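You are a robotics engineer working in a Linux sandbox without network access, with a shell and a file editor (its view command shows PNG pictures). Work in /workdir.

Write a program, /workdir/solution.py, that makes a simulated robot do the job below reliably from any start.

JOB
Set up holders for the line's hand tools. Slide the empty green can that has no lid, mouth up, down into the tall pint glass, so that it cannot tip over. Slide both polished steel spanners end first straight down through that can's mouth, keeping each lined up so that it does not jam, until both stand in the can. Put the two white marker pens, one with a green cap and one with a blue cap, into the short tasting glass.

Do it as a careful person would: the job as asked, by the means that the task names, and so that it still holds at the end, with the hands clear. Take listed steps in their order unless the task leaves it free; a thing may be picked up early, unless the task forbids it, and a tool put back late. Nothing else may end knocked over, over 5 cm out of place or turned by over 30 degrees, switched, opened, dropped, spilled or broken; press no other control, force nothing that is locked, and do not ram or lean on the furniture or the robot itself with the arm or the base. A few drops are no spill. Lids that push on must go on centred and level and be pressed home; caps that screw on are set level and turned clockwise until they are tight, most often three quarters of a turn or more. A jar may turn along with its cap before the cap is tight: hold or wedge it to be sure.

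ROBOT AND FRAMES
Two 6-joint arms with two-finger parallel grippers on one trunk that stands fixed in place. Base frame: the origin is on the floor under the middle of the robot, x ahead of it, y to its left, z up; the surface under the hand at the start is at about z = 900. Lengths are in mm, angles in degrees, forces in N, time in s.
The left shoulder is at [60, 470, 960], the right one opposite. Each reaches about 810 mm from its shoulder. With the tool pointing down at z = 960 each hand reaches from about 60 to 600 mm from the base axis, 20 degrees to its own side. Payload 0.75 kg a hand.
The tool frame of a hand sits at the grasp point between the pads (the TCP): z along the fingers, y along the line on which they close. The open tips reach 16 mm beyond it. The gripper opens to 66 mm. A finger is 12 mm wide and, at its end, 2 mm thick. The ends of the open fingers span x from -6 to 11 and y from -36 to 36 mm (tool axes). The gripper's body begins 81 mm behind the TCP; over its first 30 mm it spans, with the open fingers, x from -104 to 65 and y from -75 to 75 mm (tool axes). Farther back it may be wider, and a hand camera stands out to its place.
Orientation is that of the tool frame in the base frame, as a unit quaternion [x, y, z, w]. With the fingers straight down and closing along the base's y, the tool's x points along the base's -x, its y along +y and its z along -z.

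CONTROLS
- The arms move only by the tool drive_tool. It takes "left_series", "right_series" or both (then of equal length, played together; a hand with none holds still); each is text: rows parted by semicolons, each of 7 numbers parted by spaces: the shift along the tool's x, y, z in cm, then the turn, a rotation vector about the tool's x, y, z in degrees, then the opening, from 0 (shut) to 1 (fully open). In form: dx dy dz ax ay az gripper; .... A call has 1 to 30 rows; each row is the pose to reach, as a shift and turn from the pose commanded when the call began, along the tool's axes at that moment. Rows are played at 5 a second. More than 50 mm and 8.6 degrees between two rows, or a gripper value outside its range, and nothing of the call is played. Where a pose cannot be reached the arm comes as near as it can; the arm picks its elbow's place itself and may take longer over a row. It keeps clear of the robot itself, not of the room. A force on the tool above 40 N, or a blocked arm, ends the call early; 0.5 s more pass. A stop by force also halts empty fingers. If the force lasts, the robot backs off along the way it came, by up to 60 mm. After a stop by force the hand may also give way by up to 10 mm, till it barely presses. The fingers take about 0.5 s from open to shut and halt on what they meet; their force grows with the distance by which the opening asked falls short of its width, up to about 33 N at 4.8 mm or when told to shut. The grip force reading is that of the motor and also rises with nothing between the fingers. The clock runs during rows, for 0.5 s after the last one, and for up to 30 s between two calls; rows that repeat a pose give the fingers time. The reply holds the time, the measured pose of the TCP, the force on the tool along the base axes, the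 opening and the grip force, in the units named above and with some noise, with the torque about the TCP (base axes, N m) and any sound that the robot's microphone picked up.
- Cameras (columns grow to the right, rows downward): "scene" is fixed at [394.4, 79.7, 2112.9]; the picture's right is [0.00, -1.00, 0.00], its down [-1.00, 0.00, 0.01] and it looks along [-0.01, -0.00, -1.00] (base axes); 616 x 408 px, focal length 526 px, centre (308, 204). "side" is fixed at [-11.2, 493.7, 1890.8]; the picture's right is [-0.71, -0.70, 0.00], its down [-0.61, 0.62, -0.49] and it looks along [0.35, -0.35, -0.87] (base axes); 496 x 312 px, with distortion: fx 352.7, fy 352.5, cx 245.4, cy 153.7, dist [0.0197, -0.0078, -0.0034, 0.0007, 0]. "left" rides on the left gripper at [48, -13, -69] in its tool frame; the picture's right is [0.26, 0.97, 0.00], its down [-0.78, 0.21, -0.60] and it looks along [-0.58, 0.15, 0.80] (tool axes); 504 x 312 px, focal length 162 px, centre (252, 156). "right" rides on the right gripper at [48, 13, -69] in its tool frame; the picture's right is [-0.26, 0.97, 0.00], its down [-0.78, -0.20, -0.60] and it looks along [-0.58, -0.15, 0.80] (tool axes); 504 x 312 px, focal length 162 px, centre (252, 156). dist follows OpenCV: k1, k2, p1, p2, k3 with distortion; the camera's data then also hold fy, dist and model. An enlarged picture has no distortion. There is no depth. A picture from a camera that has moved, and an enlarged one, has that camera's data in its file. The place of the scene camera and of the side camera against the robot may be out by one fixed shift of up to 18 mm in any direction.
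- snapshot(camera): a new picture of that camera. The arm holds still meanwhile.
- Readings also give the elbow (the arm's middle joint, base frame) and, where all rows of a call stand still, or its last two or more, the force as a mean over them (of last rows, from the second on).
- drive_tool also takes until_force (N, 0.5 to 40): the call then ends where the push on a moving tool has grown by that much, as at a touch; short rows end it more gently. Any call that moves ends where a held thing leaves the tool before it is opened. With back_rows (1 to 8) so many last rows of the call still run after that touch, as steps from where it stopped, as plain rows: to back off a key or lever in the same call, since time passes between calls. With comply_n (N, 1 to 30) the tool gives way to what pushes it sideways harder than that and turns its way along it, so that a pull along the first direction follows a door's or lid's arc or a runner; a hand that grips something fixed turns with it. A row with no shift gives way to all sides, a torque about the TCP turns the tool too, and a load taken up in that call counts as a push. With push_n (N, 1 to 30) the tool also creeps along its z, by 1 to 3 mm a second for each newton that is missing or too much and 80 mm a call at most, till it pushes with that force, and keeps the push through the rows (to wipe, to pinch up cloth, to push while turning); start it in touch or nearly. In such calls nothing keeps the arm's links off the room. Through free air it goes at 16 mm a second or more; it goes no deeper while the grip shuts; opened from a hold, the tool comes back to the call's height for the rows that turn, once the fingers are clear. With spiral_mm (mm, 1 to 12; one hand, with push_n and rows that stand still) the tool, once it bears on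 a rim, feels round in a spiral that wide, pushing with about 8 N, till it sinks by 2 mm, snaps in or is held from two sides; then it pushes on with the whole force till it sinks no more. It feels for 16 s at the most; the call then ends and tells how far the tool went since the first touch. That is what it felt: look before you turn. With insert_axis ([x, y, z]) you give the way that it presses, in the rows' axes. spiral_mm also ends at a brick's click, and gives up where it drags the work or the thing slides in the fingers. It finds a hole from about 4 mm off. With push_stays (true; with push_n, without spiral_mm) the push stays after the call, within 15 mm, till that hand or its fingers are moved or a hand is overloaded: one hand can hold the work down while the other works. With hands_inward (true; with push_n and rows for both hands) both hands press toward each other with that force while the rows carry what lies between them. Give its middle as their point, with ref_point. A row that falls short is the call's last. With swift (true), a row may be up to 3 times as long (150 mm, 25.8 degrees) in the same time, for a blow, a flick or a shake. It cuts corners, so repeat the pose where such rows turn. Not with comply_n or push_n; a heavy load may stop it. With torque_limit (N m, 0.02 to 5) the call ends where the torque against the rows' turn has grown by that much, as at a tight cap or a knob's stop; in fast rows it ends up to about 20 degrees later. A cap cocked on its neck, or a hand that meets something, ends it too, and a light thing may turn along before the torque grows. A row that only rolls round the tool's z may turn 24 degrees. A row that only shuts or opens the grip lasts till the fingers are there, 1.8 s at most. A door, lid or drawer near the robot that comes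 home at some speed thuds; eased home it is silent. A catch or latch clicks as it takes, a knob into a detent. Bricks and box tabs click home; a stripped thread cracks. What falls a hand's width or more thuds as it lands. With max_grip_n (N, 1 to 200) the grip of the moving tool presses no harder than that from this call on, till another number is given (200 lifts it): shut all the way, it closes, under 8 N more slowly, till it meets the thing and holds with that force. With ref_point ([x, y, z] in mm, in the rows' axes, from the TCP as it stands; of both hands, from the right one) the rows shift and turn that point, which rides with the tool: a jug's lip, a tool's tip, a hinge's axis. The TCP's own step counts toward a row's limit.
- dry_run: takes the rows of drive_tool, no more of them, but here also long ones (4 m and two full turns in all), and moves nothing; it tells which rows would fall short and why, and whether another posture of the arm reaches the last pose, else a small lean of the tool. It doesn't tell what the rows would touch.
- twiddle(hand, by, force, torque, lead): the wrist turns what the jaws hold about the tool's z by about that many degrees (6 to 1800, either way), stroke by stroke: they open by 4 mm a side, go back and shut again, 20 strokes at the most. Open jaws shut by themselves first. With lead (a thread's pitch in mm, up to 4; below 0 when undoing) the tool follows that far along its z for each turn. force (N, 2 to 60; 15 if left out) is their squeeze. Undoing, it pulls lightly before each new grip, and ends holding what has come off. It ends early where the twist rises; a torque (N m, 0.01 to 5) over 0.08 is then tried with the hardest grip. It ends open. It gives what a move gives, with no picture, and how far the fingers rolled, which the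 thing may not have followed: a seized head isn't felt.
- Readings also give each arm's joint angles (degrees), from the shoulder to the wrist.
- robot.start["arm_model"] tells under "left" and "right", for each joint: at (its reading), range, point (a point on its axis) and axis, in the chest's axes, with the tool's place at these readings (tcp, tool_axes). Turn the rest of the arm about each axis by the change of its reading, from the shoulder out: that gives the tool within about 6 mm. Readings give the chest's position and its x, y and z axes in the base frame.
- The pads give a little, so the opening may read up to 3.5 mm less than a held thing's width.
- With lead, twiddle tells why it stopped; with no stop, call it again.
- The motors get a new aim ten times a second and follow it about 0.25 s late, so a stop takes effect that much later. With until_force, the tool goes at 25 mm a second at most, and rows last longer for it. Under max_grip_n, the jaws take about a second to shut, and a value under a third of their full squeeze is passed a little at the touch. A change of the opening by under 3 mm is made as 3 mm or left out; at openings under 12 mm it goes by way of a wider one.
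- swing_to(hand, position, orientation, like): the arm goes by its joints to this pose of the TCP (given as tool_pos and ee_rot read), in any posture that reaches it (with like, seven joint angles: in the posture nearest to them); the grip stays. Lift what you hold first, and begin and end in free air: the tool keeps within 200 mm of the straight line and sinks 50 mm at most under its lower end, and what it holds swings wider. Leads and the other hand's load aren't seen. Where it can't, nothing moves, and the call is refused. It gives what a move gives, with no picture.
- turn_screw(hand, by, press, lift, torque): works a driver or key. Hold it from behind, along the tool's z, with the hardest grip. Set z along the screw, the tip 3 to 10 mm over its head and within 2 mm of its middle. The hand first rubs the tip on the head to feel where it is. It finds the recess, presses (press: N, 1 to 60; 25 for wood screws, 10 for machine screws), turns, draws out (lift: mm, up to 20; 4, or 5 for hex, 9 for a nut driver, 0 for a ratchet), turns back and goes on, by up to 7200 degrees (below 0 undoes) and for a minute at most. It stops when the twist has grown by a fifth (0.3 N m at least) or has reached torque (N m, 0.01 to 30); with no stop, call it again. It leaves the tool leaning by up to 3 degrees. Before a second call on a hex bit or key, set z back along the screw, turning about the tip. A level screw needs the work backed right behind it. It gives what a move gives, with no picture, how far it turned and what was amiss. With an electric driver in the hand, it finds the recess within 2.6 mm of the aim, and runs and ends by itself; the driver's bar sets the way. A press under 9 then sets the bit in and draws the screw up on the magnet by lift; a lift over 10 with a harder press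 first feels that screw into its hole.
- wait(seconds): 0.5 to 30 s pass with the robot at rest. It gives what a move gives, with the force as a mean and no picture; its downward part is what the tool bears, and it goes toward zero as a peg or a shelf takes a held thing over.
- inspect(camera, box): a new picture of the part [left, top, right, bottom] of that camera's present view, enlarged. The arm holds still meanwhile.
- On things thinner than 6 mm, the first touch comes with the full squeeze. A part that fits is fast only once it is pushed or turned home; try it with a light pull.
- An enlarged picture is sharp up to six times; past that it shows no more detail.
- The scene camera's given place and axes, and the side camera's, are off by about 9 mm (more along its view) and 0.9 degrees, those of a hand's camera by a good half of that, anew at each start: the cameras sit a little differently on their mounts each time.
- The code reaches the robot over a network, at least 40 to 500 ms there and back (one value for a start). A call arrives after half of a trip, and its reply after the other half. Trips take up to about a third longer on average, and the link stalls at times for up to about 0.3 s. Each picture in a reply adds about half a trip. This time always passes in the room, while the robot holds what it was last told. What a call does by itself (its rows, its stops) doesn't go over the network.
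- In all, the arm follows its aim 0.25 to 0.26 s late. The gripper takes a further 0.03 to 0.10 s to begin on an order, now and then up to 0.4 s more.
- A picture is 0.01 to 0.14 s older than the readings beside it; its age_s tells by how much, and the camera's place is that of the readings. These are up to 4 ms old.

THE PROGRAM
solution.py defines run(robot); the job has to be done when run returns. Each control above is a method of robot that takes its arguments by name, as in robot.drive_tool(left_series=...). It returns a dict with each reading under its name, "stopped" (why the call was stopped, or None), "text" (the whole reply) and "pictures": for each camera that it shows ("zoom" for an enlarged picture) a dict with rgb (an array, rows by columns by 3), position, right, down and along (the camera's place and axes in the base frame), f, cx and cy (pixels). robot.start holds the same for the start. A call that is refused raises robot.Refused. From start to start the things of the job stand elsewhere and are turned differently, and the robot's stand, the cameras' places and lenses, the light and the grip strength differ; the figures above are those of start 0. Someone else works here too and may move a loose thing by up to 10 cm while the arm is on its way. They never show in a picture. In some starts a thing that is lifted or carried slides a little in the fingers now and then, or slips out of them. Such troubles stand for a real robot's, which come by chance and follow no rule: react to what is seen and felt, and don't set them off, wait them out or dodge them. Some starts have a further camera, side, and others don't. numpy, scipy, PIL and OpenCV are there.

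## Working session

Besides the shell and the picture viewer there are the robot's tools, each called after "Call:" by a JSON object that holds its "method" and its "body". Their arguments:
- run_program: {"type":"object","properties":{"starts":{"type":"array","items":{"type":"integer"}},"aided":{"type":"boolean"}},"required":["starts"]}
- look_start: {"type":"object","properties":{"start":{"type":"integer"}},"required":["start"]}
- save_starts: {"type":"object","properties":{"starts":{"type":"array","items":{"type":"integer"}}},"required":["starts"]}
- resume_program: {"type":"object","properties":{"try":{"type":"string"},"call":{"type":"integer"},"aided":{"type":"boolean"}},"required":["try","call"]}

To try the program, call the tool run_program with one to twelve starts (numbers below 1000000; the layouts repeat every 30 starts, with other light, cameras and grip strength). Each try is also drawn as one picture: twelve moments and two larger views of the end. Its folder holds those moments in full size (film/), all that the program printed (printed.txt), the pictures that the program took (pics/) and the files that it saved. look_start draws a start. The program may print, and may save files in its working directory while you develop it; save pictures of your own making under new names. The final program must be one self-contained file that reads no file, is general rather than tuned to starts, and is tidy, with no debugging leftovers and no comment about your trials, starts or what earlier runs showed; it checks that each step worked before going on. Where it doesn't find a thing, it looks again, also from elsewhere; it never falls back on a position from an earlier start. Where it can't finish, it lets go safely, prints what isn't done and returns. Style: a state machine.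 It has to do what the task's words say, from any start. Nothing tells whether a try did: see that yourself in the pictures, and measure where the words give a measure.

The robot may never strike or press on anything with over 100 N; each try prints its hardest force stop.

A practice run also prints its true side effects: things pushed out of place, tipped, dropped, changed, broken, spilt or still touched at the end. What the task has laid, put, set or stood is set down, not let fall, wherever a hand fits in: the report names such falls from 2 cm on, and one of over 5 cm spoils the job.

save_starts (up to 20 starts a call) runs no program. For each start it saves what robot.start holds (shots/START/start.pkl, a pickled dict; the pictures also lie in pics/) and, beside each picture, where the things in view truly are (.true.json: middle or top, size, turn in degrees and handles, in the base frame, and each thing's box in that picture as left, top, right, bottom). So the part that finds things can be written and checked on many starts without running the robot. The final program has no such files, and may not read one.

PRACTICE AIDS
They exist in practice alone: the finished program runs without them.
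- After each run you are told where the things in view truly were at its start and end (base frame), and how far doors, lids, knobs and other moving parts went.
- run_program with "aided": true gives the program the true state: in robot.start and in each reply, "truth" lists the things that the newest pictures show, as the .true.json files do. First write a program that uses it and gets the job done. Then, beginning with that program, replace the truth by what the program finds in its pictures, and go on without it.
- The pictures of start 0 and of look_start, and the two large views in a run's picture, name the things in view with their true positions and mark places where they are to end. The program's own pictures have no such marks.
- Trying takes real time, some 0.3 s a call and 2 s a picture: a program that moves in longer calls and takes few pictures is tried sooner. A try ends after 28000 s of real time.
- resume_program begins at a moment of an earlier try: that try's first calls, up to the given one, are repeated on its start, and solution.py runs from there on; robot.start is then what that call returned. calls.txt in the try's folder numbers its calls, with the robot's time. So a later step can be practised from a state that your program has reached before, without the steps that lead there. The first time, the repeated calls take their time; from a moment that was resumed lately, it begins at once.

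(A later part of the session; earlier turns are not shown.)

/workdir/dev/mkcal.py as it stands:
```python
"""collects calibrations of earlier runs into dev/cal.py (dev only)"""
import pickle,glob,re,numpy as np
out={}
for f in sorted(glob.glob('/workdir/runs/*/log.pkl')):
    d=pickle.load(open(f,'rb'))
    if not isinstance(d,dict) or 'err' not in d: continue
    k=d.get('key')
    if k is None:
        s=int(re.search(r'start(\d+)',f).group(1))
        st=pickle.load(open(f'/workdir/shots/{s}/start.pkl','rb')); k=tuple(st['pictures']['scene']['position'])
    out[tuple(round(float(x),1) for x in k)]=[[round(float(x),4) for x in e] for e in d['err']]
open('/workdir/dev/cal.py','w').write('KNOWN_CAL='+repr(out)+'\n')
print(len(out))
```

Call:
{"method": "run_program", "body": {"starts": [140,141,142,143,144,145,146,147,148,149,150,151], "aided": true}}

```text
start 140: the program ran to its end; ended at 678 s after 440 calls; force stops 0; side effects: none; picture: runs/038_start140/film.png
truly, at the start (base frame, mm): open can middle [408.0, -5.0, 977.0], turned -160.0 degrees; sample glass middle [610.0, 220.0, 975.0], turned -29.0 degrees; spanner middle [507.0, 362.0, 904.0], turned -171.0 degrees; rail spanner middle [382.0, 360.0, 904.0], turned 91.0 degrees; marker pen middle [545.0, -63.0, 909.0], turned -17.0 degrees; tasting glass middle [679.0, -95.0, 946.0], turned 19.0 degrees; marker pen middle [366.0, -156.0, 909.0], turned -157.0 degrees; can tab middle [585.0, -619.0, 1054.0], turned to -0.0 degrees (shut 0.0, open 85.0); pilsner can middle [574.0, -620.0, 978.0], turned -85.0 degrees; green start button middle [650.0, -443.0, 967.0], slid to -0.0 (shut 0.0, open 5.0); red stop button middle [650.0, -517.0, 967.0], slid to -0.0 (shut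 0.0, open 5.0); dark ale can middle [574.0, -740.0, 978.0], turned -50.0 degrees; dark ale can middle [662.0, -661.0, 1023.0], turned 28.0 degrees
truly, at the end (base frame, mm): open can middle [611.0, 217.0, 1024.0], turned -123.0 degrees; sample glass middle [610.0, 220.0, 975.0], turned -29.0 degrees; spanner middle [602.0, 214.0, 1037.0], turned -80.0 degrees; rail spanner middle [621.0, 212.0, 1037.0], turned 143.0 degrees; marker pen middle [667.0, -91.0, 980.0], turned 56.0 degrees; tasting glass middle [679.0, -95.0, 946.0], turned 20.0 degrees; marker pen middle [694.0, -112.0, 980.0], turned 128.0 degrees; can tab middle [585.0, -619.0, 1054.0], turned to -0.0 degrees (shut 0.0, open 85.0); pilsner can middle [574.0, -620.0, 978.0], turned -85.0 degrees; green start button middle [650.0, -443.0, 967.0], slid to -0.0 (shut 0.0, open 5.0); red stop button middle [650.0, -517.0, 967.0], slid to -0.0 (shut 0.0, open 5.0); dark ale can middle [574.0, -740.0, 978.0], turned -50.0 degrees; dark ale can middle [662.0, -661.0, 1023.0], turned 28.0 degrees
truly, parts that move: can tab turns from 0 (shut) to 85 (open) degrees: -0 at the start, -0 to -0 on the way, -0 at the end; green start button slides from 0 (shut) to 5 (open) mm: -0 at the start, -0 to -0 on the way, -0 at the end; red stop button slides from 0 (shut) to 5 (open) mm: -0 at the start, -0 to -0 on the way, -0 at the end; speed dial turns from -60 (shut) to 60 (open) degrees: 0 at the start, 0 to 0 on the way, 0 at the end; emergency stop slides from 0 (shut) to 7 (open) mm: 0 at the start, 0 to 0 on the way, 0 at the end
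done
clock 677 real 830

start 141: the program ran to its end; ended at 892 s after 450 calls; force stops 0; side effects: none; picture: runs/038_start141/film.png
truly, at the start (base frame, mm): open can middle [539.0, 0.0, 977.0], turned -90.0 degrees; sample glass middle [649.0, 92.0, 975.0], turned -128.0 degrees; spanner middle [475.0, 183.0, 904.0], turned 80.0 degrees; rail spanner middle [372.0, 148.0, 904.0], turned 107.0 degrees; marker pen middle [480.0, -180.0, 909.0], turned -110.0 degrees; tasting glass middle [646.0, -269.0, 946.0], turned 71.0 degrees; marker pen middle [409.0, -86.0, 909.0], turned -76.0 degrees; can tab middle [535.0, -669.0, 1054.0], turned to -0.0 degrees (shut 0.0, open 85.0); pilsner can middle [524.0, -670.0, 978.0], turned -85.0 degrees; green start button middle [600.0, -493.0, 967.0], slid to -0.0 (shut 0.0, open 5.0); red stop button middle [600.0, -567.0, 967.0], slid to -0.0 (shut 0.0, open 5.0); can tab middle [608.0, -702.0, 1099.0], turned to -0.0 degrees (shut 0.0, open 85.0); speed dial middle [663.0, -496.0, 971.0], turned to 0.0 degrees (shut -60.0, open 60.0); batch card middle [600.0, -360.0, 901.0], turned 0.0 degrees; emergency stop middle [665.0, -574.0, 985.0], slid to 0.0 (shut 0.0, open 7.0); dark ale can middle [612.0, -711.0, 1023.0], turned 28.0 degrees
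truly, at the end (base frame, mm): open can middle [647.0, 91.0, 1024.0], turned -84.0 degrees; sample glass middle [649.0, 92.0, 975.0], turned -128.0 degrees; spanner middle [642.0, 84.0, 1036.0], turned 124.0 degrees; rail spanner middle [653.0, 84.0, 1037.0], turned 141.0 degrees; marker pen middle [659.0, -291.0, 979.0], turned -58.0 degrees; tasting glass middle [646.0, -269.0, 946.0], turned 71.0 degrees; marker pen middle [640.0, -259.0, 980.0], turned 43.0 degrees; can tab middle [535.0, -669.0, 1054.0], turned to -0.0 degrees (shut 0.0, open 85.0); pilsner can middle [524.0, -670.0, 978.0], turned -85.0 degrees; green start button middle [600.0, -493.0, 967.0], slid to -0.0 (shut 0.0, open 5.0); red stop button middle [600.0, -567.0, 967.0], slid to -0.0 (shut 0.0, open 5.0); can tab middle [608.0, -702.0, 1099.0], turned to -0.0 degrees (shut 0.0, open 85.0); speed dial middle [663.0, -496.0, 971.0], turned to 0.0 degrees (shut -60.0, open 60.0); batch card middle [600.0, -360.0, 901.0], turned 0.0 degrees; emergency stop middle [665.0, -574.0, 985.0], slid to 0.0 (shut 0.0, open 7.0); dark ale can middle [612.0, -711.0, 1023.0], turned 28.0 degrees
truly, parts that move: can tab turns from 0 (shut) to 85 (open) degrees: -0 at the start, -0 to -0 on the way, -0 at the end; green start button slides from 0 (shut) to 5 (open) mm: -0 at the start, -0 to -0 on the way, -0 at the end; red stop button slides from 0 (shut) to 5 (open) mm: -0 at the start, -0 to -0 on the way, -0 at the end; can tab turns from 0 (shut) to 85 (open) degrees: -0 at the start, -0 to -0 on the way, -0 at the end; speed dial turns from -60 (shut) to 60 (open) degrees: 0 at the start, 0 to 0 on the way, 0 at the end; emergency stop slides from 0 (shut) to 7 (open) mm: 0 at the start, 0 to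 0 on the way, 0 at the end; can tab turns from 0 (shut) to 85 (open) degrees: -0 at the start, -0 to -0 on the way, -0 at the end
done
clock 885 real 1038

start 142: the program ran to its end; ended at 723 s after 427 calls; force stops 0; side effects: none; picture: runs/038_start142/film.png
truly, at the start (base frame, mm): open can middle [395.0, 37.0, 977.0], turned -65.0 degrees; sample glass middle [536.0, 204.0, 975.0], turned -145.0 degrees; spanner middle [410.0, 227.0, 904.0], turned 70.0 degrees; rail spanner middle [276.0, 213.0, 904.0], turned -106.0 degrees; marker pen middle [358.0, -248.0, 909.0], turned -73.0 degrees; tasting glass middle [573.0, -16.0, 946.0], turned 39.0 degrees; marker pen middle [267.0, -84.0, 909.0], turned -86.0 degrees; can tab middle [535.0, -619.0, 1054.0], turned to -0.0 degrees (shut 0.0, open 85.0); pilsner can middle [524.0, -620.0, 978.0], turned -85.0 degrees; green start button middle [600.0, -443.0, 967.0], slid to -0.0 (shut 0.0, open 5.0); red stop button middle [600.0, -517.0, 967.0], slid to -0.0 (shut 0.0, open 5.0); can tab middle [608.0, -652.0, 1099.0], turned to -0.0 degrees (shut 0.0, open 85.0); dark ale can middle [612.0, -661.0, 1023.0], turned 28.0 degrees; dark ale can middle [524.0, -740.0, 978.0], turned -50.0 degrees; emergency stop middle [665.0, -524.0, 985.0], slid to 0.0 (shut 0.0, open 7.0); speed dial middle [663.0, -446.0, 971.0], turned to 0.0 degrees (shut -60.0, open 60.0)
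truly, at the end (base frame, mm): open can middle [535.0, 203.0, 1023.0], turned -15.0 degrees; sample glass middle [536.0, 204.0, 975.0], turned -145.0 degrees; spanner middle [544.0, 197.0, 1036.0], turned 125.0 degrees; rail spanner middle [533.0, 199.0, 1037.0], turned 153.0 degrees; marker pen middle [592.0, -30.0, 979.0], turned 141.0 degrees; tasting glass middle [573.0, -16.0, 946.0], turned 39.0 degrees; marker pen middle [562.0, -7.0, 980.0], turned 21.0 degrees; can tab middle [535.0, -619.0, 1054.0], turned to -0.0 degrees (shut 0.0, open 85.0); pilsner can middle [524.0, -620.0, 978.0], turned -85.0 degrees; green start button middle [600.0, -443.0, 967.0], slid to -0.0 (shut 0.0, open 5.0); red stop button middle [600.0, -517.0, 967.0], slid to -0.0 (shut 0.0, open 5.0); can tab middle [608.0, -652.0, 1099.0], turned to -0.0 degrees (shut 0.0, open 85.0); dark ale can middle [612.0, -661.0, 1023.0], turned 28.0 degrees; dark ale can middle [524.0, -740.0, 978.0], turned -50.0 degrees; emergency stop middle [665.0, -524.0, 985.0], slid to 0.0 (shut 0.0, open 7.0); speed dial middle [663.0, -446.0, 971.0], turned to 0.0 degrees (shut -60.0, open 60.0)
truly, parts that move: can tab turns from 0 (shut) to 85 (open) degrees: -0 at the start, -0 to -0 on the way, -0 at the end; green start button slides from 0 (shut) to 5 (open) mm: -0 at the start, -0 to -0 on the way, -0 at the end; red stop button slides from 0 (shut) to 5 (open) mm: -0 at the start, -0 to -0 on the way, -0 at the end; can tab turns from 0 (shut) to 85 (open) degrees: -0 at the start, -0 to -0 on the way, -0 at the end; emergency stop slides from 0 (shut) to 7 (open) mm: 0 at the start, 0 to 0 on the way, 0 at the end; speed dial turns from -60 (shut) to 60 (open) degrees: 0 at the start,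 0 to 0 on the way, 0 at the end; can tab turns from 0 (shut) to 85 (open) degrees: -0 at the start, -0 to -0 on the way, -0 at the end
done
clock 721 real 896

start 143: the program ran to its end; ended at 715 s after 425 calls; force stops 0; side effects: none; picture: runs/038_start143/film.png
truly, at the start (base frame, mm): open can middle [479.0, -15.0, 977.0], turned -43.0 degrees; sample glass middle [611.0, 223.0, 975.0], turned 120.0 degrees; spanner middle [393.0, 283.0, 904.0], turned -77.0 degrees; rail spanner middle [280.0, 314.0, 904.0], turned -72.0 degrees; marker pen middle [390.0, -129.0, 909.0], turned -99.0 degrees; tasting glass middle [533.0, -144.0, 946.0], turned 170.0 degrees; marker pen middle [310.0, 30.0, 909.0], turned 1.0 degrees; can tab middle [535.0, -569.0, 1054.0], turned to -0.0 degrees (shut 0.0, open 85.0); pilsner can middle [524.0, -570.0, 978.0], turned -85.0 degrees; can tab middle [608.0, -602.0, 1099.0], turned to -0.0 degrees (shut 0.0, open 85.0); red stop button middle [600.0, -467.0, 967.0], slid to -0.0 (shut 0.0, open 5.0); green start button middle [600.0, -393.0, 967.0], slid to -0.0 (shut 0.0, open 5.0); dark ale can middle [524.0, -690.0, 978.0], turned -50.0 degrees; dark ale can middle [612.0, -611.0, 1023.0], turned 28.0 degrees; can tab middle [601.0, -678.0, 1099.0], turned to -0.0 degrees (shut 0.0, open 85.0); dark ale can middle [612.0, -678.0, 1023.0], turned -3.0 degrees
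truly, at the end (base frame, mm): open can middle [613.0, 222.0, 1024.0], turned 9.0 degrees; sample glass middle [611.0, 223.0, 975.0], turned 120.0 degrees; spanner middle [621.0, 217.0, 1036.0], turned 134.0 degrees; rail spanner middle [607.0, 218.0, 1036.0], turned 119.0 degrees; marker pen middle [550.0, -162.0, 979.0], turned -45.0 degrees; tasting glass middle [533.0, -144.0, 946.0], turned 170.0 degrees; marker pen middle [518.0, -131.0, 980.0], turned 14.0 degrees; can tab middle [535.0, -569.0, 1054.0], turned to -0.0 degrees (shut 0.0, open 85.0); pilsner can middle [524.0, -570.0, 978.0], turned -85.0 degrees; can tab middle [608.0, -602.0, 1099.0], turned to -0.0 degrees (shut 0.0, open 85.0); red stop button middle [600.0, -467.0, 967.0], slid to -0.0 (shut 0.0, open 5.0); green start button middle [600.0, -393.0, 967.0], slid to -0.0 (shut 0.0, open 5.0); dark ale can middle [524.0, -690.0, 978.0], turned -50.0 degrees; dark ale can middle [612.0, -611.0, 1023.0], turned 28.0 degrees; can tab middle [601.0, -678.0, 1099.0], turned to -0.0 degrees (shut 0.0, open 85.0); dark ale can middle [612.0, -678.0, 1023.0], turned -3.0 degrees
truly, parts that move: can tab turns from 0 (shut) to 85 (open) degrees: -0 at the start, -0 to -0 on the way, -0 at the end; can tab turns from 0 (shut) to 85 (open) degrees: -0 at the start, -0 to -0 on the way, -0 at the end; red stop button slides from 0 (shut) to 5 (open) mm: -0 at the start, -0 to -0 on the way, -0 at the end; green start button slides from 0 (shut) to 5 (open) mm: -0 at the start, -0 to -0 on the way, -0 at the end; can tab turns from 0 (shut) to 85 (open) degrees: -0 at the start, -0 to -0 on the way, -0 at the end; speed dial turns from -60 (shut) to 60 (open) degrees: 0 at the start, 0 to 0 on the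 way, 0 at the end; emergency stop slides from 0 (shut) to 7 (open) mm: 0 at the start, 0 to 0 on the way, 0 at the end; can tab turns from 0 (shut) to 85 (open) degrees: -0 at the start, -0 to -0 on the way, -0 at the end
done
clock 714 real 906

start 144: the program ran to its end; ended at 720 s after 445 calls; force stops 0; side effects: none; picture: runs/038_start144/film.png
truly, at the start (base frame, mm): open can middle [416.0, 126.0, 977.0], turned 156.0 degrees; sample glass middle [543.0, 306.0, 975.0], turned -17.0 degrees; spanner middle [426.0, 304.0, 904.0], turned 97.0 degrees; rail spanner middle [305.0, 260.0, 904.0], turned 106.0 degrees; marker pen middle [500.0, -136.0, 909.0], turned 152.0 degrees; tasting glass middle [545.0, 4.0, 946.0], turned -164.0 degrees; marker pen middle [327.0, 10.0, 909.0], turned 154.0 degrees; can tab middle [535.0, -569.0, 1054.0], turned to -0.0 degrees (shut 0.0, open 85.0); pilsner can middle [524.0, -570.0, 978.0], turned -85.0 degrees; red stop button middle [600.0, -467.0, 967.0], slid to -0.0 (shut 0.0, open 5.0); green start button middle [600.0, -393.0, 967.0], slid to -0.0 (shut 0.0, open 5.0); dark ale can middle [524.0, -690.0, 978.0], turned -50.0 degrees; dark ale can middle [612.0, -611.0, 1023.0], turned 28.0 degrees; dark ale can middle [612.0, -678.0, 1023.0], turned -3.0 degrees; emergency stop middle [665.0, -474.0, 985.0], slid to 0.0 (shut 0.0, open 7.0); speed dial middle [663.0, -396.0, 971.0], turned to 0.0 degrees (shut -60.0, open 60.0)
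truly, at the end (base frame, mm): open can middle [543.0, 305.0, 1024.0], turned -147.0 degrees; sample glass middle [543.0, 306.0, 975.0], turned -17.0 degrees; spanner middle [531.0, 306.0, 1037.0], turned -108.0 degrees; rail spanner middle [553.0, 301.0, 1037.0], turned 176.0 degrees; marker pen middle [537.0, -14.0, 980.0], turned 7.0 degrees; tasting glass middle [545.0, 4.0, 946.0], turned -164.0 degrees; marker pen middle [562.0, 18.0, 979.0], turned 37.0 degrees; can tab middle [535.0, -569.0, 1054.0], turned to -0.0 degrees (shut 0.0, open 85.0); pilsner can middle [524.0, -570.0, 978.0], turned -85.0 degrees; red stop button middle [600.0, -467.0, 967.0], slid to -0.0 (shut 0.0, open 5.0); dark ale can middle [524.0, -690.0, 978.0], turned -50.0 degrees; green start button middle [600.0, -393.0, 967.0], slid to -0.0 (shut 0.0, open 5.0); dark ale can middle [612.0, -611.0, 1023.0], turned 28.0 degrees; dark ale can middle [612.0, -678.0, 1023.0], turned -3.0 degrees; emergency stop middle [665.0, -474.0, 985.0], slid to 0.0 (shut 0.0, open 7.0); speed dial middle [663.0, -396.0, 971.0], turned to 0.0 degrees (shut -60.0, open 60.0)
truly, parts that move: can tab turns from 0 (shut) to 85 (open) degrees: -0 at the start, -0 to -0 on the way, -0 at the end; red stop button slides from 0 (shut) to 5 (open) mm: -0 at the start, -0 to -0 on the way, -0 at the end; green start button slides from 0 (shut) to 5 (open) mm: -0 at the start, -0 to -0 on the way, -0 at the end; emergency stop slides from 0 (shut) to 7 (open) mm: 0 at the start, 0 to 0 on the way, 0 at the end; speed dial turns from -60 (shut) to 60 (open) degrees: 0 at the start, 0 to 0 on the way, 0 at the end
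grasp: the left arm was stopped: stopped in row 8 (left hand): the held thing left the tool; the commanded pose is now the measured one
done
clock 718 real 894

start 145: the program ran to its end; ended at 744 s after 426 calls; force stops 0; side effects: none; picture: runs/038_start145/film.png
truly, at the start (base frame, mm): open can middle [464.0, -76.0, 977.0], turned 40.0 degrees; sample glass middle [587.0, 57.0, 975.0], turned 27.0 degrees; spanner middle [475.0, 84.0, 904.0], turned -102.0 degrees; rail spanner middle [357.0, 106.0, 904.0], turned -121.0 degrees; marker pen middle [378.0, -265.0, 909.0], turned -89.0 degrees; tasting glass middle [630.0, -166.0, 946.0], turned -59.0 degrees; marker pen middle [482.0, -264.0, 909.0], turned -21.0 degrees; can tab middle [535.0, -719.0, 1054.0], turned to -0.0 degrees (shut 0.0, open 85.0); green start button middle [600.0, -543.0, 967.0], slid to -0.0 (shut 0.0, open 5.0); pilsner can middle [524.0, -720.0, 978.0], turned -85.0 degrees; red stop button middle [600.0, -617.0, 967.0], slid to -0.0 (shut 0.0, open 5.0); batch card middle [600.0, -410.0, 901.0], turned 0.0 degrees; speed dial middle [663.0, -546.0, 971.0], turned to 0.0 degrees (shut -60.0, open 60.0); can tab middle [608.0, -752.0, 1099.0], turned to -0.0 degrees (shut 0.0, open 85.0); emergency stop middle [665.0, -624.0, 985.0], slid to 0.0 (shut 0.0, open 7.0); can tab middle [520.0, -830.0, 1054.0], turned to -0.0 degrees (shut 0.0, open 85.0)
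truly, at the end (base frame, mm): open can middle [589.0, 59.0, 1024.0], turned 61.0 degrees; sample glass middle [589.0, 59.0, 975.0], turned 27.0 degrees; spanner middle [583.0, 56.0, 1036.0], turned 109.0 degrees; rail spanner middle [597.0, 52.0, 1037.0], turned 136.0 degrees; marker pen middle [645.0, -183.0, 979.0], turned 127.0 degrees; tasting glass middle [630.0, -166.0, 946.0], turned -59.0 degrees; marker pen middle [622.0, -153.0, 979.0], turned 15.0 degrees; can tab middle [535.0, -719.0, 1054.0], turned to -0.0 degrees (shut 0.0, open 85.0); green start button middle [600.0, -543.0, 967.0], slid to -0.0 (shut 0.0, open 5.0); pilsner can middle [524.0, -720.0, 978.0], turned -85.0 degrees; red stop button middle [600.0, -617.0, 967.0], slid to -0.0 (shut 0.0, open 5.0); batch card middle [600.0, -410.0, 901.0], turned 0.0 degrees; speed dial middle [663.0, -546.0, 971.0], turned to 0.0 degrees (shut -60.0, open 60.0); can tab middle [608.0, -752.0, 1099.0], turned to -0.0 degrees (shut 0.0, open 85.0); emergency stop middle [665.0, -624.0, 985.0], slid to 0.0 (shut 0.0, open 7.0)
truly, parts that move: can tab turns from 0 (shut) to 85 (open) degrees: -0 at the start, -0 to -0 on the way, -0 at the end; green start button slides from 0 (shut) to 5 (open) mm: -0 at the start, -0 to -0 on the way, -0 at the end; red stop button slides from 0 (shut) to 5 (open) mm: -0 at the start, -0 to -0 on the way, -0 at the end; speed dial turns from -60 (shut) to 60 (open) degrees: 0 at the start, 0 to 0 on the way, 0 at the end; can tab turns from 0 (shut) to 85 (open) degrees: -0 at the start, -0 to -0 on the way, -0 at the end; emergency stop slides from 0 (shut) to 7 (open) mm: 0 at the start, 0 to 0 on the way, 0 at the end; can tab turns from 0 (shut) to 85 (open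) degrees: -0 at the start, -0 to -0 on the way, -0 at the end
done
clock 742 real 939

start 146: the program ran to its end; ended at 807 s after 442 calls; force stops 0; side effects: none; picture: runs/038_start146/film.png
truly, at the start (base frame, mm): open can middle [437.0, -6.0, 977.0], turned 77.0 degrees; sample glass middle [620.0, 158.0, 975.0], turned 14.0 degrees; spanner middle [419.0, 145.0, 904.0], turned 95.0 degrees; rail spanner middle [333.0, 286.0, 904.0], turned -102.0 degrees; marker pen middle [461.0, -259.0, 909.0], turned -17.0 degrees; tasting glass middle [600.0, -123.0, 946.0], turned -122.0 degrees; marker pen middle [465.0, -133.0, 909.0], turned -141.0 degrees; can tab middle [585.0, -669.0, 1054.0], turned to -0.0 degrees (shut 0.0, open 85.0); pilsner can middle [574.0, -670.0, 978.0], turned -85.0 degrees; green start button middle [650.0, -493.0, 967.0], slid to -0.0 (shut 0.0, open 5.0); red stop button middle [650.0, -567.0, 967.0], slid to -0.0 (shut 0.0, open 5.0); batch card middle [650.0, -360.0, 901.0], turned 0.0 degrees
truly, at the end (base frame, mm): open can middle [619.0, 158.0, 1024.0], turned 123.0 degrees; sample glass middle [620.0, 158.0, 975.0], turned 14.0 degrees; spanner middle [614.0, 156.0, 1037.0], turned -56.0 degrees; rail spanner middle [624.0, 150.0, 1037.0], turned 129.0 degrees; marker pen middle [617.0, -140.0, 980.0], turned 135.0 degrees; tasting glass middle [600.0, -123.0, 946.0], turned -122.0 degrees; marker pen middle [591.0, -117.0, 980.0], turned 49.0 degrees; pilsner can middle [574.0, -670.0, 978.0], turned -85.0 degrees; green start button middle [650.0, -493.0, 967.0], slid to -0.0 (shut 0.0, open 5.0); red stop button middle [650.0, -567.0, 967.0], slid to -0.0 (shut 0.0, open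 5.0)
truly, parts that move: can tab turns from 0 (shut) to 85 (open) degrees: -0 at the start, -0 to -0 on the way, -0 at the end; green start button slides from 0 (shut) to 5 (open) mm: -0 at the start, -0 to -0 on the way, -0 at the end; red stop button slides from 0 (shut) to 5 (open) mm: -0 at the start, -0 to -0 on the way, -0 at the end; speed dial turns from -60 (shut) to 60 (open) degrees: 0 at the start, 0 to 0 on the way, 0 at the end; emergency stop slides from 0 (shut) to 7 (open) mm: 0 at the start, 0 to 0 on the way, 0 at the end
done
clock 804 real 988

start 147: the program ran to its end; ended at 811 s after 437 calls; force stops 0; side effects: none; picture: runs/038_start147/film.png
truly, at the start (base frame, mm): open can middle [485.0, -21.0, 977.0], turned 145.0 degrees; sample glass middle [580.0, 272.0, 975.0], turned 107.0 degrees; spanner middle [447.0, 157.0, 904.0], turned 69.0 degrees; rail spanner middle [299.0, 194.0, 904.0], turned 42.0 degrees; marker pen middle [438.0, -180.0, 909.0], turned 122.0 degrees; tasting glass middle [606.0, -245.0, 946.0], turned -62.0 degrees; marker pen middle [279.0, -84.0, 909.0], turned 91.0 degrees; pilsner can middle [524.0, -670.0, 978.0], turned -85.0 degrees; green start button middle [600.0, -493.0, 967.0], slid to -0.0 (shut 0.0, open 5.0); red stop button middle [600.0, -567.0, 967.0], slid to -0.0 (shut 0.0, open 5.0); speed dial middle [663.0, -496.0, 971.0], turned to 0.0 degrees (shut -60.0, open 60.0); batch card middle [600.0, -360.0, 901.0], turned 0.0 degrees; emergency stop middle [665.0, -574.0, 985.0], slid to 0.0 (shut 0.0, open 7.0); dark ale can middle [612.0, -711.0, 1023.0], turned 28.0 degrees; dark ale can middle [524.0, -790.0, 978.0], turned -50.0 degrees
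truly, at the end (base frame, mm): open can middle [580.0, 272.0, 1024.0], turned -155.0 degrees; sample glass middle [580.0, 272.0, 975.0], turned 107.0 degrees; spanner middle [577.0, 271.0, 1037.0], turned -50.0 degrees; rail spanner middle [591.0, 270.0, 1037.0], turned 172.0 degrees; marker pen middle [618.0, -265.0, 979.0], turned 122.0 degrees; tasting glass middle [606.0, -245.0, 946.0], turned -62.0 degrees; marker pen middle [600.0, -232.0, 979.0], turned -3.0 degrees; pilsner can middle [524.0, -670.0, 978.0], turned -85.0 degrees; green start button middle [600.0, -493.0, 967.0], slid to -0.0 (shut 0.0, open 5.0); red stop button middle [600.0, -567.0, 967.0], slid to -0.0 (shut 0.0, open 5.0); speed dial middle [663.0, -496.0, 971.0], turned to 0.0 degrees (shut -60.0, open 60.0); batch card middle [600.0, -360.0, 901.0], turned 0.0 degrees; emergency stop middle [665.0, -574.0, 985.0], slid to 0.0 (shut 0.0, open 7.0); dark ale can middle [612.0, -711.0, 1023.0], turned 28.0 degrees; dark ale can middle [524.0, -790.0, 978.0], turned -50.0 degrees
truly, parts that move: green start button slides from 0 (shut) to 5 (open) mm: -0 at the start, -0 to -0 on the way, -0 at the end; red stop button slides from 0 (shut) to 5 (open) mm: -0 at the start, -0 to -0 on the way, -0 at the end; speed dial turns from -60 (shut) to 60 (open) degrees: 0 at the start, 0 to 0 on the way, 0 at the end; emergency stop slides from 0 (shut) to 7 (open) mm: 0 at the start, 0 to 0 on the way, 0 at the end
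approach: the spanner is no longer where it was
done
clock 808 real 963

start 148: the program ran to its end; ended at 683 s after 425 calls; force stops 0; side effects: none; picture: runs/038_start148/film.png
truly, at the start (base frame, mm): open can middle [467.0, -35.0, 977.0], turned -157.0 degrees; sample glass middle [571.0, 1.0, 975.0], turned 179.0 degrees; spanner middle [488.0, 177.0, 904.0], turned 164.0 degrees; rail spanner middle [329.0, 52.0, 904.0], turned 37.0 degrees; marker pen middle [440.0, -366.0, 909.0], turned 28.0 degrees; tasting glass middle [638.0, -114.0, 946.0], turned -133.0 degrees; marker pen middle [297.0, -341.0, 909.0], turned -24.0 degrees; green start button middle [600.0, -543.0, 967.0], slid to -0.0 (shut 0.0, open 5.0); pilsner can middle [524.0, -720.0, 978.0], turned -85.0 degrees; red stop button middle [600.0, -617.0, 967.0], slid to -0.0 (shut 0.0, open 5.0); batch card middle [600.0, -410.0, 901.0], turned 0.0 degrees; speed dial middle [663.0, -546.0, 971.0], turned to 0.0 degrees (shut -60.0, open 60.0); emergency stop middle [665.0, -624.0, 985.0], slid to 0.0 (shut 0.0, open 7.0); can tab middle [520.0, -830.0, 1054.0], turned to -0.0 degrees (shut 0.0, open 85.0); dark ale can middle [612.0, -761.0, 1023.0], turned 28.0 degrees
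truly, at the end (base frame, mm): open can middle [571.0, 1.0, 1024.0], turned -143.0 degrees; sample glass middle [573.0, 3.0, 975.0], turned 179.0 degrees; spanner middle [555.0, 4.0, 1037.0], turned -131.0 degrees; rail spanner middle [580.0, 5.0, 1038.0], turned -126.0 degrees; marker pen middle [655.0, -133.0, 979.0], turned -48.0 degrees; tasting glass middle [638.0, -114.0, 946.0], turned -133.0 degrees; marker pen middle [624.0, -110.0, 980.0], turned 35.0 degrees; green start button middle [600.0, -543.0, 967.0], slid to -0.0 (shut 0.0, open 5.0); pilsner can middle [524.0, -720.0, 978.0], turned -85.0 degrees; red stop button middle [600.0, -617.0, 967.0], slid to -0.0 (shut 0.0, open 5.0); batch card middle [600.0, -410.0, 901.0], turned 0.0 degrees; speed dial middle [663.0, -546.0, 971.0], turned to 0.0 degrees (shut -60.0, open 60.0); emergency stop middle [665.0, -624.0, 985.0], slid to 0.0 (shut 0.0, open 7.0); can tab middle [520.0, -830.0, 1054.0], turned to -0.0 degrees (shut 0.0, open 85.0)
truly, parts that move: green start button slides from 0 (shut) to 5 (open) mm: -0 at the start, -0 to -0 on the way, -0 at the end; red stop button slides from 0 (shut) to 5 (open) mm: -0 at the start, -0 to -0 on the way, -0 at the end; speed dial turns from -60 (shut) to 60 (open) degrees: 0 at the start, 0 to 0 on the way, 0 at the end; emergency stop slides from 0 (shut) to 7 (open) mm: 0 at the start, 0 to 0 on the way, 0 at the end; can tab turns from 0 (shut) to 85 (open) degrees: -0 at the start, -0 to -0 on the way, -0 at the end
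approach: the spanner is no longer where it was
done
clock 683 real 844

start 149: the program ran to its end; ended at 684 s after 430 calls; force stops 0; side effects: none; picture: runs/038_start149/film.png
truly, at the start (base frame, mm): open can middle [441.0, 55.0, 977.0], turned -162.0 degrees; sample glass middle [642.0, 182.0, 975.0], turned 139.0 degrees; spanner middle [483.0, 239.0, 904.0], turned -108.0 degrees; rail spanner middle [304.0, 208.0, 904.0], turned 39.0 degrees; marker pen middle [473.0, -89.0, 909.0], turned 69.0 degrees; tasting glass middle [572.0, -92.0, 946.0], turned 85.0 degrees; marker pen middle [309.0, -180.0, 909.0], turned 130.0 degrees; can tab middle [535.0, -619.0, 1054.0], turned to -0.0 degrees (shut 0.0, open 85.0); pilsner can middle [524.0, -620.0, 978.0], turned -85.0 degrees; green start button middle [600.0, -443.0, 967.0], slid to -0.0 (shut 0.0, open 5.0); red stop button middle [600.0, -517.0, 967.0], slid to -0.0 (shut 0.0, open 5.0); can tab middle [608.0, -652.0, 1099.0], turned to -0.0 degrees (shut 0.0, open 85.0); dark ale can middle [612.0, -661.0, 1023.0], turned 28.0 degrees; dark ale can middle [524.0, -740.0, 978.0], turned -50.0 degrees; emergency stop middle [665.0, -524.0, 985.0], slid to 0.0 (shut 0.0, open 7.0); speed dial middle [663.0, -446.0, 971.0], turned to 0.0 degrees (shut -60.0, open 60.0)
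truly, at the end (base frame, mm): open can middle [642.0, 181.0, 1024.0], turned -137.0 degrees; sample glass middle [642.0, 182.0, 975.0], turned 139.0 degrees; spanner middle [651.0, 176.0, 1037.0], turned 169.0 degrees; rail spanner middle [637.0, 173.0, 1036.0], turned 140.0 degrees; marker pen middle [563.0, -83.0, 980.0], turned 80.0 degrees; tasting glass middle [572.0, -92.0, 946.0], turned 85.0 degrees; marker pen middle [590.0, -107.0, 980.0], turned 134.0 degrees; can tab middle [535.0, -619.0, 1054.0], turned to -0.0 degrees (shut 0.0, open 85.0); pilsner can middle [524.0, -620.0, 978.0], turned -85.0 degrees; green start button middle [600.0, -443.0, 967.0], slid to -0.0 (shut 0.0, open 5.0); red stop button middle [600.0, -517.0, 967.0], slid to -0.0 (shut 0.0, open 5.0); can tab middle [608.0, -652.0, 1099.0], turned to -0.0 degrees (shut 0.0, open 85.0); dark ale can middle [612.0, -661.0, 1023.0], turned 28.0 degrees; dark ale can middle [524.0, -740.0, 978.0], turned -50.0 degrees; emergency stop middle [665.0, -524.0, 985.0], slid to 0.0 (shut 0.0, open 7.0); speed dial middle [663.0, -446.0, 971.0], turned to 0.0 degrees (shut -60.0, open 60.0)
truly, parts that move: can tab turns from 0 (shut) to 85 (open) degrees: -0 at the start, -0 to -0 on the way, -0 at the end; green start button slides from 0 (shut) to 5 (open) mm: -0 at the start, -0 to -0 on the way, -0 at the end; red stop button slides from 0 (shut) to 5 (open) mm: -0 at the start, -0 to -0 on the way, -0 at the end; can tab turns from 0 (shut) to 85 (open) degrees: -0 at the start, -0 to -0 on the way, -0 at the end; emergency stop slides from 0 (shut) to 7 (open) mm: 0 at the start, 0 to 0 on the way, 0 at the end; speed dial turns from -60 (shut) to 60 (open) degrees: 0 at the start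, 0 to 0 on the way, 0 at the end; can tab turns from 0 (shut) to 85 (open) degrees: -0 at the start, -0 to -0 on the way, -0 at the end
done
clock 682 real 848

start 150: the program ran to its end; ended at 789 s after 446 calls; force stops 0; side effects: none; picture: runs/038_start150/film.png
truly, at the start (base frame, mm): open can middle [479.0, 148.0, 977.0], turned 120.0 degrees; sample glass middle [623.0, 344.0, 975.0], turned -19.0 degrees; spanner middle [457.0, 340.0, 904.0], turned 178.0 degrees; rail spanner middle [274.0, 404.0, 904.0], turned -85.0 degrees; marker pen middle [322.0, -22.0, 909.0], turned 46.0 degrees; tasting glass middle [536.0, -100.0, 946.0], turned -37.0 degrees; marker pen middle [318.0, -191.0, 909.0], turned -79.0 degrees; can tab middle [535.0, -619.0, 1054.0], turned to -0.0 degrees (shut 0.0, open 85.0); pilsner can middle [524.0, -620.0, 978.0], turned -85.0 degrees; green start button middle [600.0, -443.0, 967.0], slid to -0.0 (shut 0.0, open 5.0); red stop button middle [600.0, -517.0, 967.0], slid to -0.0 (shut 0.0, open 5.0); can tab middle [608.0, -652.0, 1099.0], turned to -0.0 degrees (shut 0.0, open 85.0); dark ale can middle [612.0, -661.0, 1023.0], turned 28.0 degrees; dark ale can middle [524.0, -740.0, 978.0], turned -50.0 degrees; can tab middle [601.0, -728.0, 1099.0], turned to -0.0 degrees (shut 0.0, open 85.0); emergency stop middle [665.0, -524.0, 985.0], slid to 0.0 (shut 0.0, open 7.0)
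truly, at the end (base frame, mm): open can middle [623.0, 343.0, 1024.0], turned 148.0 degrees; sample glass middle [623.0, 344.0, 975.0], turned -19.0 degrees; spanner middle [614.0, 351.0, 1037.0], turned 55.0 degrees; rail spanner middle [632.0, 338.0, 1037.0], turned 159.0 degrees; marker pen middle [527.0, -93.0, 979.0], turned 14.0 degrees; tasting glass middle [536.0, -100.0, 946.0], turned -37.0 degrees; marker pen middle [555.0, -115.0, 980.0], turned 141.0 degrees; can tab middle [535.0, -619.0, 1054.0], turned to -0.0 degrees (shut 0.0, open 85.0); pilsner can middle [524.0, -620.0, 978.0], turned -85.0 degrees; green start button middle [600.0, -443.0, 967.0], slid to -0.0 (shut 0.0, open 5.0); red stop button middle [600.0, -517.0, 967.0], slid to -0.0 (shut 0.0, open 5.0); can tab middle [608.0, -652.0, 1099.0], turned to -0.0 degrees (shut 0.0, open 85.0); dark ale can middle [612.0, -661.0, 1023.0], turned 28.0 degrees; dark ale can middle [524.0, -740.0, 978.0], turned -50.0 degrees; can tab middle [601.0, -728.0, 1099.0], turned to -0.0 degrees (shut 0.0, open 85.0); emergency stop middle [665.0, -524.0, 985.0], slid to 0.0 (shut 0.0, open 7.0)
truly, parts that move: can tab turns from 0 (shut) to 85 (open) degrees: -0 at the start, -0 to -0 on the way, -0 at the end; green start button slides from 0 (shut) to 5 (open) mm: -0 at the start, -0 to -0 on the way, -0 at the end; red stop button slides from 0 (shut) to 5 (open) mm: -0 at the start, -0 to -0 on the way, -0 at the end; can tab turns from 0 (shut) to 85 (open) degrees: -0 at the start, -0 to -0 on the way, -0 at the end; can tab turns from 0 (shut) to 85 (open) degrees: -0 at the start, -0 to -0 on the way, -0 at the end; emergency stop slides from 0 (shut) to 7 (open) mm: 0 at the start, 0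 to 0 on the way, 0 at the end; speed dial turns from -60 (shut) to 60 (open) degrees: 0 at the start, 0 to 0 on the way, 0 at the end; can tab turns from 0 (shut) to 85 (open) degrees: -0 at the start, -0 to -0 on the way, -0 at the end
done
clock 786 real 930

start 151: the program ran to its end; ended at 690 s after 435 calls; force stops 0; side effects: none; picture: runs/038_start151/film.png
truly, at the start (base frame, mm): open can middle [379.0, 41.0, 977.0], turned 103.0 degrees; sample glass middle [568.0, 277.0, 975.0], turned -150.0 degrees; spanner middle [431.0, 221.0, 904.0], turned -59.0 degrees; rail spanner middle [314.0, 332.0, 904.0], turned -90.0 degrees; marker pen middle [484.0, -275.0, 909.0], turned 103.0 degrees; tasting glass middle [606.0, -60.0, 946.0], turned 50.0 degrees; marker pen middle [366.0, -91.0, 909.0], turned -78.0 degrees; can tab middle [535.0, -619.0, 1054.0], turned to -0.0 degrees (shut 0.0, open 85.0); pilsner can middle [524.0, -620.0, 978.0], turned -85.0 degrees; green start button middle [600.0, -443.0, 967.0], slid to -0.0 (shut 0.0, open 5.0); red stop button middle [600.0, -517.0, 967.0], slid to -0.0 (shut 0.0, open 5.0); dark ale can middle [612.0, -661.0, 1023.0], turned 28.0 degrees; dark ale can middle [524.0, -740.0, 978.0], turned -50.0 degrees; emergency stop middle [665.0, -524.0, 985.0], slid to 0.0 (shut 0.0, open 7.0); speed dial middle [663.0, -446.0, 971.0], turned to 0.0 degrees (shut -60.0, open 60.0); dark ale can middle [612.0, -728.0, 1023.0], turned -3.0 degrees
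truly, at the end (base frame, mm): open can middle [567.0, 277.0, 1024.0], turned 162.0 degrees; sample glass middle [568.0, 277.0, 975.0], turned -150.0 degrees; spanner middle [551.0, 279.0, 1037.0], turned 63.0 degrees; rail spanner middle [574.0, 268.0, 1037.0], turned 150.0 degrees; marker pen middle [597.0, -53.0, 980.0], turned -41.0 degrees; tasting glass middle [606.0, -60.0, 946.0], turned 50.0 degrees; marker pen middle [626.0, -77.0, 979.0], turned -40.0 degrees; can tab middle [535.0, -619.0, 1054.0], turned to -0.0 degrees (shut 0.0, open 85.0); pilsner can middle [524.0, -620.0, 978.0], turned -85.0 degrees; green start button middle [600.0, -443.0, 967.0], slid to -0.0 (shut 0.0, open 5.0); red stop button middle [600.0, -517.0, 967.0], slid to -0.0 (shut 0.0, open 5.0); can tab middle [608.0, -652.0, 1099.0], turned to -0.0 degrees (shut 0.0, open 85.0); dark ale can middle [612.0, -661.0, 1023.0], turned 28.0 degrees; dark ale can middle [524.0, -740.0, 978.0], turned -50.0 degrees; emergency stop middle [665.0, -524.0, 985.0], slid to 0.0 (shut 0.0, open 7.0); speed dial middle [663.0, -446.0, 971.0], turned to 0.0 degrees (shut -60.0, open 60.0)
truly, parts that move: can tab turns from 0 (shut) to 85 (open) degrees: -0 at the start, -0 to -0 on the way, -0 at the end; green start button slides from 0 (shut) to 5 (open) mm: -0 at the start, -0 to -0 on the way, -0 at the end; red stop button slides from 0 (shut) to 5 (open) mm: -0 at the start, -0 to -0 on the way, -0 at the end; emergency stop slides from 0 (shut) to 7 (open) mm: 0 at the start, 0 to 0 on the way, 0 at the end; speed dial turns from -60 (shut) to 60 (open) degrees: 0 at the start, 0 to 0 on the way, 0 at the end; can tab turns from 0 (shut) to 85 (open) degrees: -0 at the start, -0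 to -0 on the way, -0 at the end; can tab turns from 0 (shut) to 85 (open) degrees: -0 at the start, -0 to -0 on the way, -0 at the end
grasp: the right arm was stopped: stopped in row 11 (right hand): the held thing left the tool; the commanded pose is now the measured one
done
clock 689 real 857
```

```bash
cd /workdir; python3 dev/mkcal.py; python3 dev/rep.py '038_*' | cut -c1-200 | head -70
```

```text
97
038_start140 gauge [-3.6  3.4  0. ] aligns 15 picks 5 | ['done', 'clock 677 real 830']
038_start141 gauge [ 2.6 -1.3  0.2] aligns 14 picks 5 | ['done', 'clock 885 real 1038']
038_start142 gauge [5.5 2.5 0.1] aligns 17 picks 5 | ['done', 'clock 721 real 896']
     205 347.3 INSERT lags [-7, -1, 0, -2, -1, -2, -3, -2, -1, -2, 1, -2, 0, -3, -2, -1, -3] op 18.0 miss [-1. -0.3 -3.2]
038_start143 gauge [ 1.3 -0.3  0. ] aligns 16 picks 5 | ['done', 'clock 714 real 906']
     157 277.6 sight_held [24, 25, 26, 27] spa m[0.62, 0.3, 0.54, 0.48] d[10.8 -8.6 2.9] a11 true-est [ 1.5 -0.6 -1.8] tilt 102
     166 289.9 sight_held [28, 29, 30, 31] spa m[0.61, 0.33, 0.43, 0.6] d[ 9.9 -8.4 0.9] a10 true-est [ 0.5 -0.5 -0.8] tilt 101
     177 303.8 sight_held [32, 33, 34, 35] spa m[0.61, 0.33, 0.4, 0.32] d[ 6.2 -7.7 -2.7] a5 true-est [ 2. 0.5 -0.3] tilt 85
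     188 316.9 sight_held [36, 37, 38, 39] spa m[0.64, 0.37, 0.31, 0.42] d[ 6.9 -7.5 -2.1] a5 true-est [ 1.4 0.5 -0.1] tilt 90
     194 322.8 sight_held [40, 41, 42, 43] spa m[0.63, 0.4, 0.31, 0.37] d[ 6.6 -7.6 -2. ] a5 true-est [ 0.7 1.1 -0.6] tilt 90
038_start144 gauge [ 3.1 -6.9 -0.9] aligns 15 picks 6 | ['done', 'clock 718 real 894']
     83 143.2 STOP drive_tool stopped in row 8 (left hand): the held thing left the tool; the commanded pose is now the measured one
     83 143.2 PRINT grasp: the left arm was stopped: stopped in row 8 (left hand): the held thing left the tool; the commanded pose is now the measured one
     258 426.0 sight_held [46, 47, 48, 49] spa m[0.67, 0.46, 0.47, 0.51] d[11.4 -7.9 1.1] a10 true-est [ 4.6 -6.3 -1.1] tilt 100
     267 438.4 sight_held [50, 51, 52, 53] spa m[0.66, 0.45, 0.46, 0.46] d[10.9 -7.8 1.2] a9 true-est [ 4.5 -6.5 -1.5] tilt 99
     273 444.4 sight_held [54, 55, 56, 57] spa m[0.63, 0.51, 0.43, 0.39] d[10.6 -7.7 -0.6] a9 true-est [ 4.7 -6. -1.4] tilt 90
     279 450.6 sight_held [58, 59, 60, 61] spa m[0.63, 0.52, 0.3, 0.44] d[10.8 -6.9 -1.7] a9 true-est [ 4.9 -6.9 -0.9] tilt 90
038_start145 gauge [ 1.2 -5.4  1. ] aligns 16 picks 5 | ['done', 'clock 742 real 939']
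038_start146 gauge [-3.6  3.   0. ] aligns 18 picks 5 | ['done', 'clock 804 real 988']
     160 305.9 sight_held [24, 25, 26, 27] spa m[0.54, 0.27, 0.63, 0.32] d[-5.9 6.7 -1.5] a8 true-est [-6.9 0.5 1.3] tilt 84
     169 320.3 sight_held [28, 29, 30, 31] spa m[0.51, 0.27, 0.62, 0.28] d[-5.9 6.4 0.7] a8 true-est [-6.9 1.1 -0.7] tilt 84
     207 379.8 INSERT lags [-5, -2, -3, -2, -3, -3, -5, -5, -4, -4, -6, -3, -7, -3, -4, -6, -3] op 18.1 miss [ 1.4 -2.3 -3.2]
     249 464.6 sight_held [51, 52, 53, 54] spa m[0.63, 0.34, 0.44, 0.45] d[ 5.7 -11.1 -0.2] a8 true-est [-3.7 3.4 -0.3] tilt 99
038_start147 gauge [-1.2 -6.9 -0.3] aligns 15 picks 6 | ['done', 'clock 808 real 963']
     215 405.2 sight [40] NONE spanner
     216 405.2 sight [41] NONE spanner
     216 405.2 PRINT approach: the spanner is no longer where it was
     372 695.5 sight [81] pen m[0.58] d[ 0. -2.1 0. ] a0 true-est [-2.7 -0.4 0. ] tilt 0
038_start148 gauge [0.  1.6 0.2] aligns 14 picks 6 | ['done', 'clock 683 real 844']
     180 297.3 INSERT lags [-3, -1, -2, -5, -5, -5, -2, -7, -6, -7, -4, -5, -5, -5, -4, -4, -6] op 18.0 miss [-0.4 1.3 -5.8]
     206 341.9 sight [36] NONE spanner
     207 341.9 sight [37] NONE spanner
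     207 341.9 PRINT approach: the spanner is no longer where it was
038_start149 gauge [2.3 0.1 0.7] aligns 14 picks 5 | ['done', 'clock 682 real 848']
038_start150 gauge [-0.4  0.1  0.3] aligns 15 picks 5 | ['done', 'clock 786 real 930']
     72 125.4 sight [1] NONE pint glass
     89 158.6 SEARCH 
     273 480.5 sight_held [54, 55, 56, 57] spa m[0.7, 0.52, 0.32, 0.44] d[ 4.2 -7.3 -5.3] a4 true-est [ 0.4 0.5 -1.2] tilt 89
     279 486.6 sight_held [58, 59, 60, 61] spa m[0.7, 0.54, 0.31, 0.54] d[ 4. -7.5 -5.1] a5 true-est [ 0.7 0.6 -1.2] tilt 90
038_start151 gauge [ 7.4 -0.6 -0. ] aligns 12 picks 6 | ['done', 'clock 689 real 857']
     360 579.1 STOP drive_tool stopped in row 11 (right hand): the held thing left the tool; the commanded pose is now the measured one
     360 579.1 PRINT grasp: the right arm was stopped: stopped in row 11 (right hand): the held thing left the tool; the commanded pose is now the measured one
```

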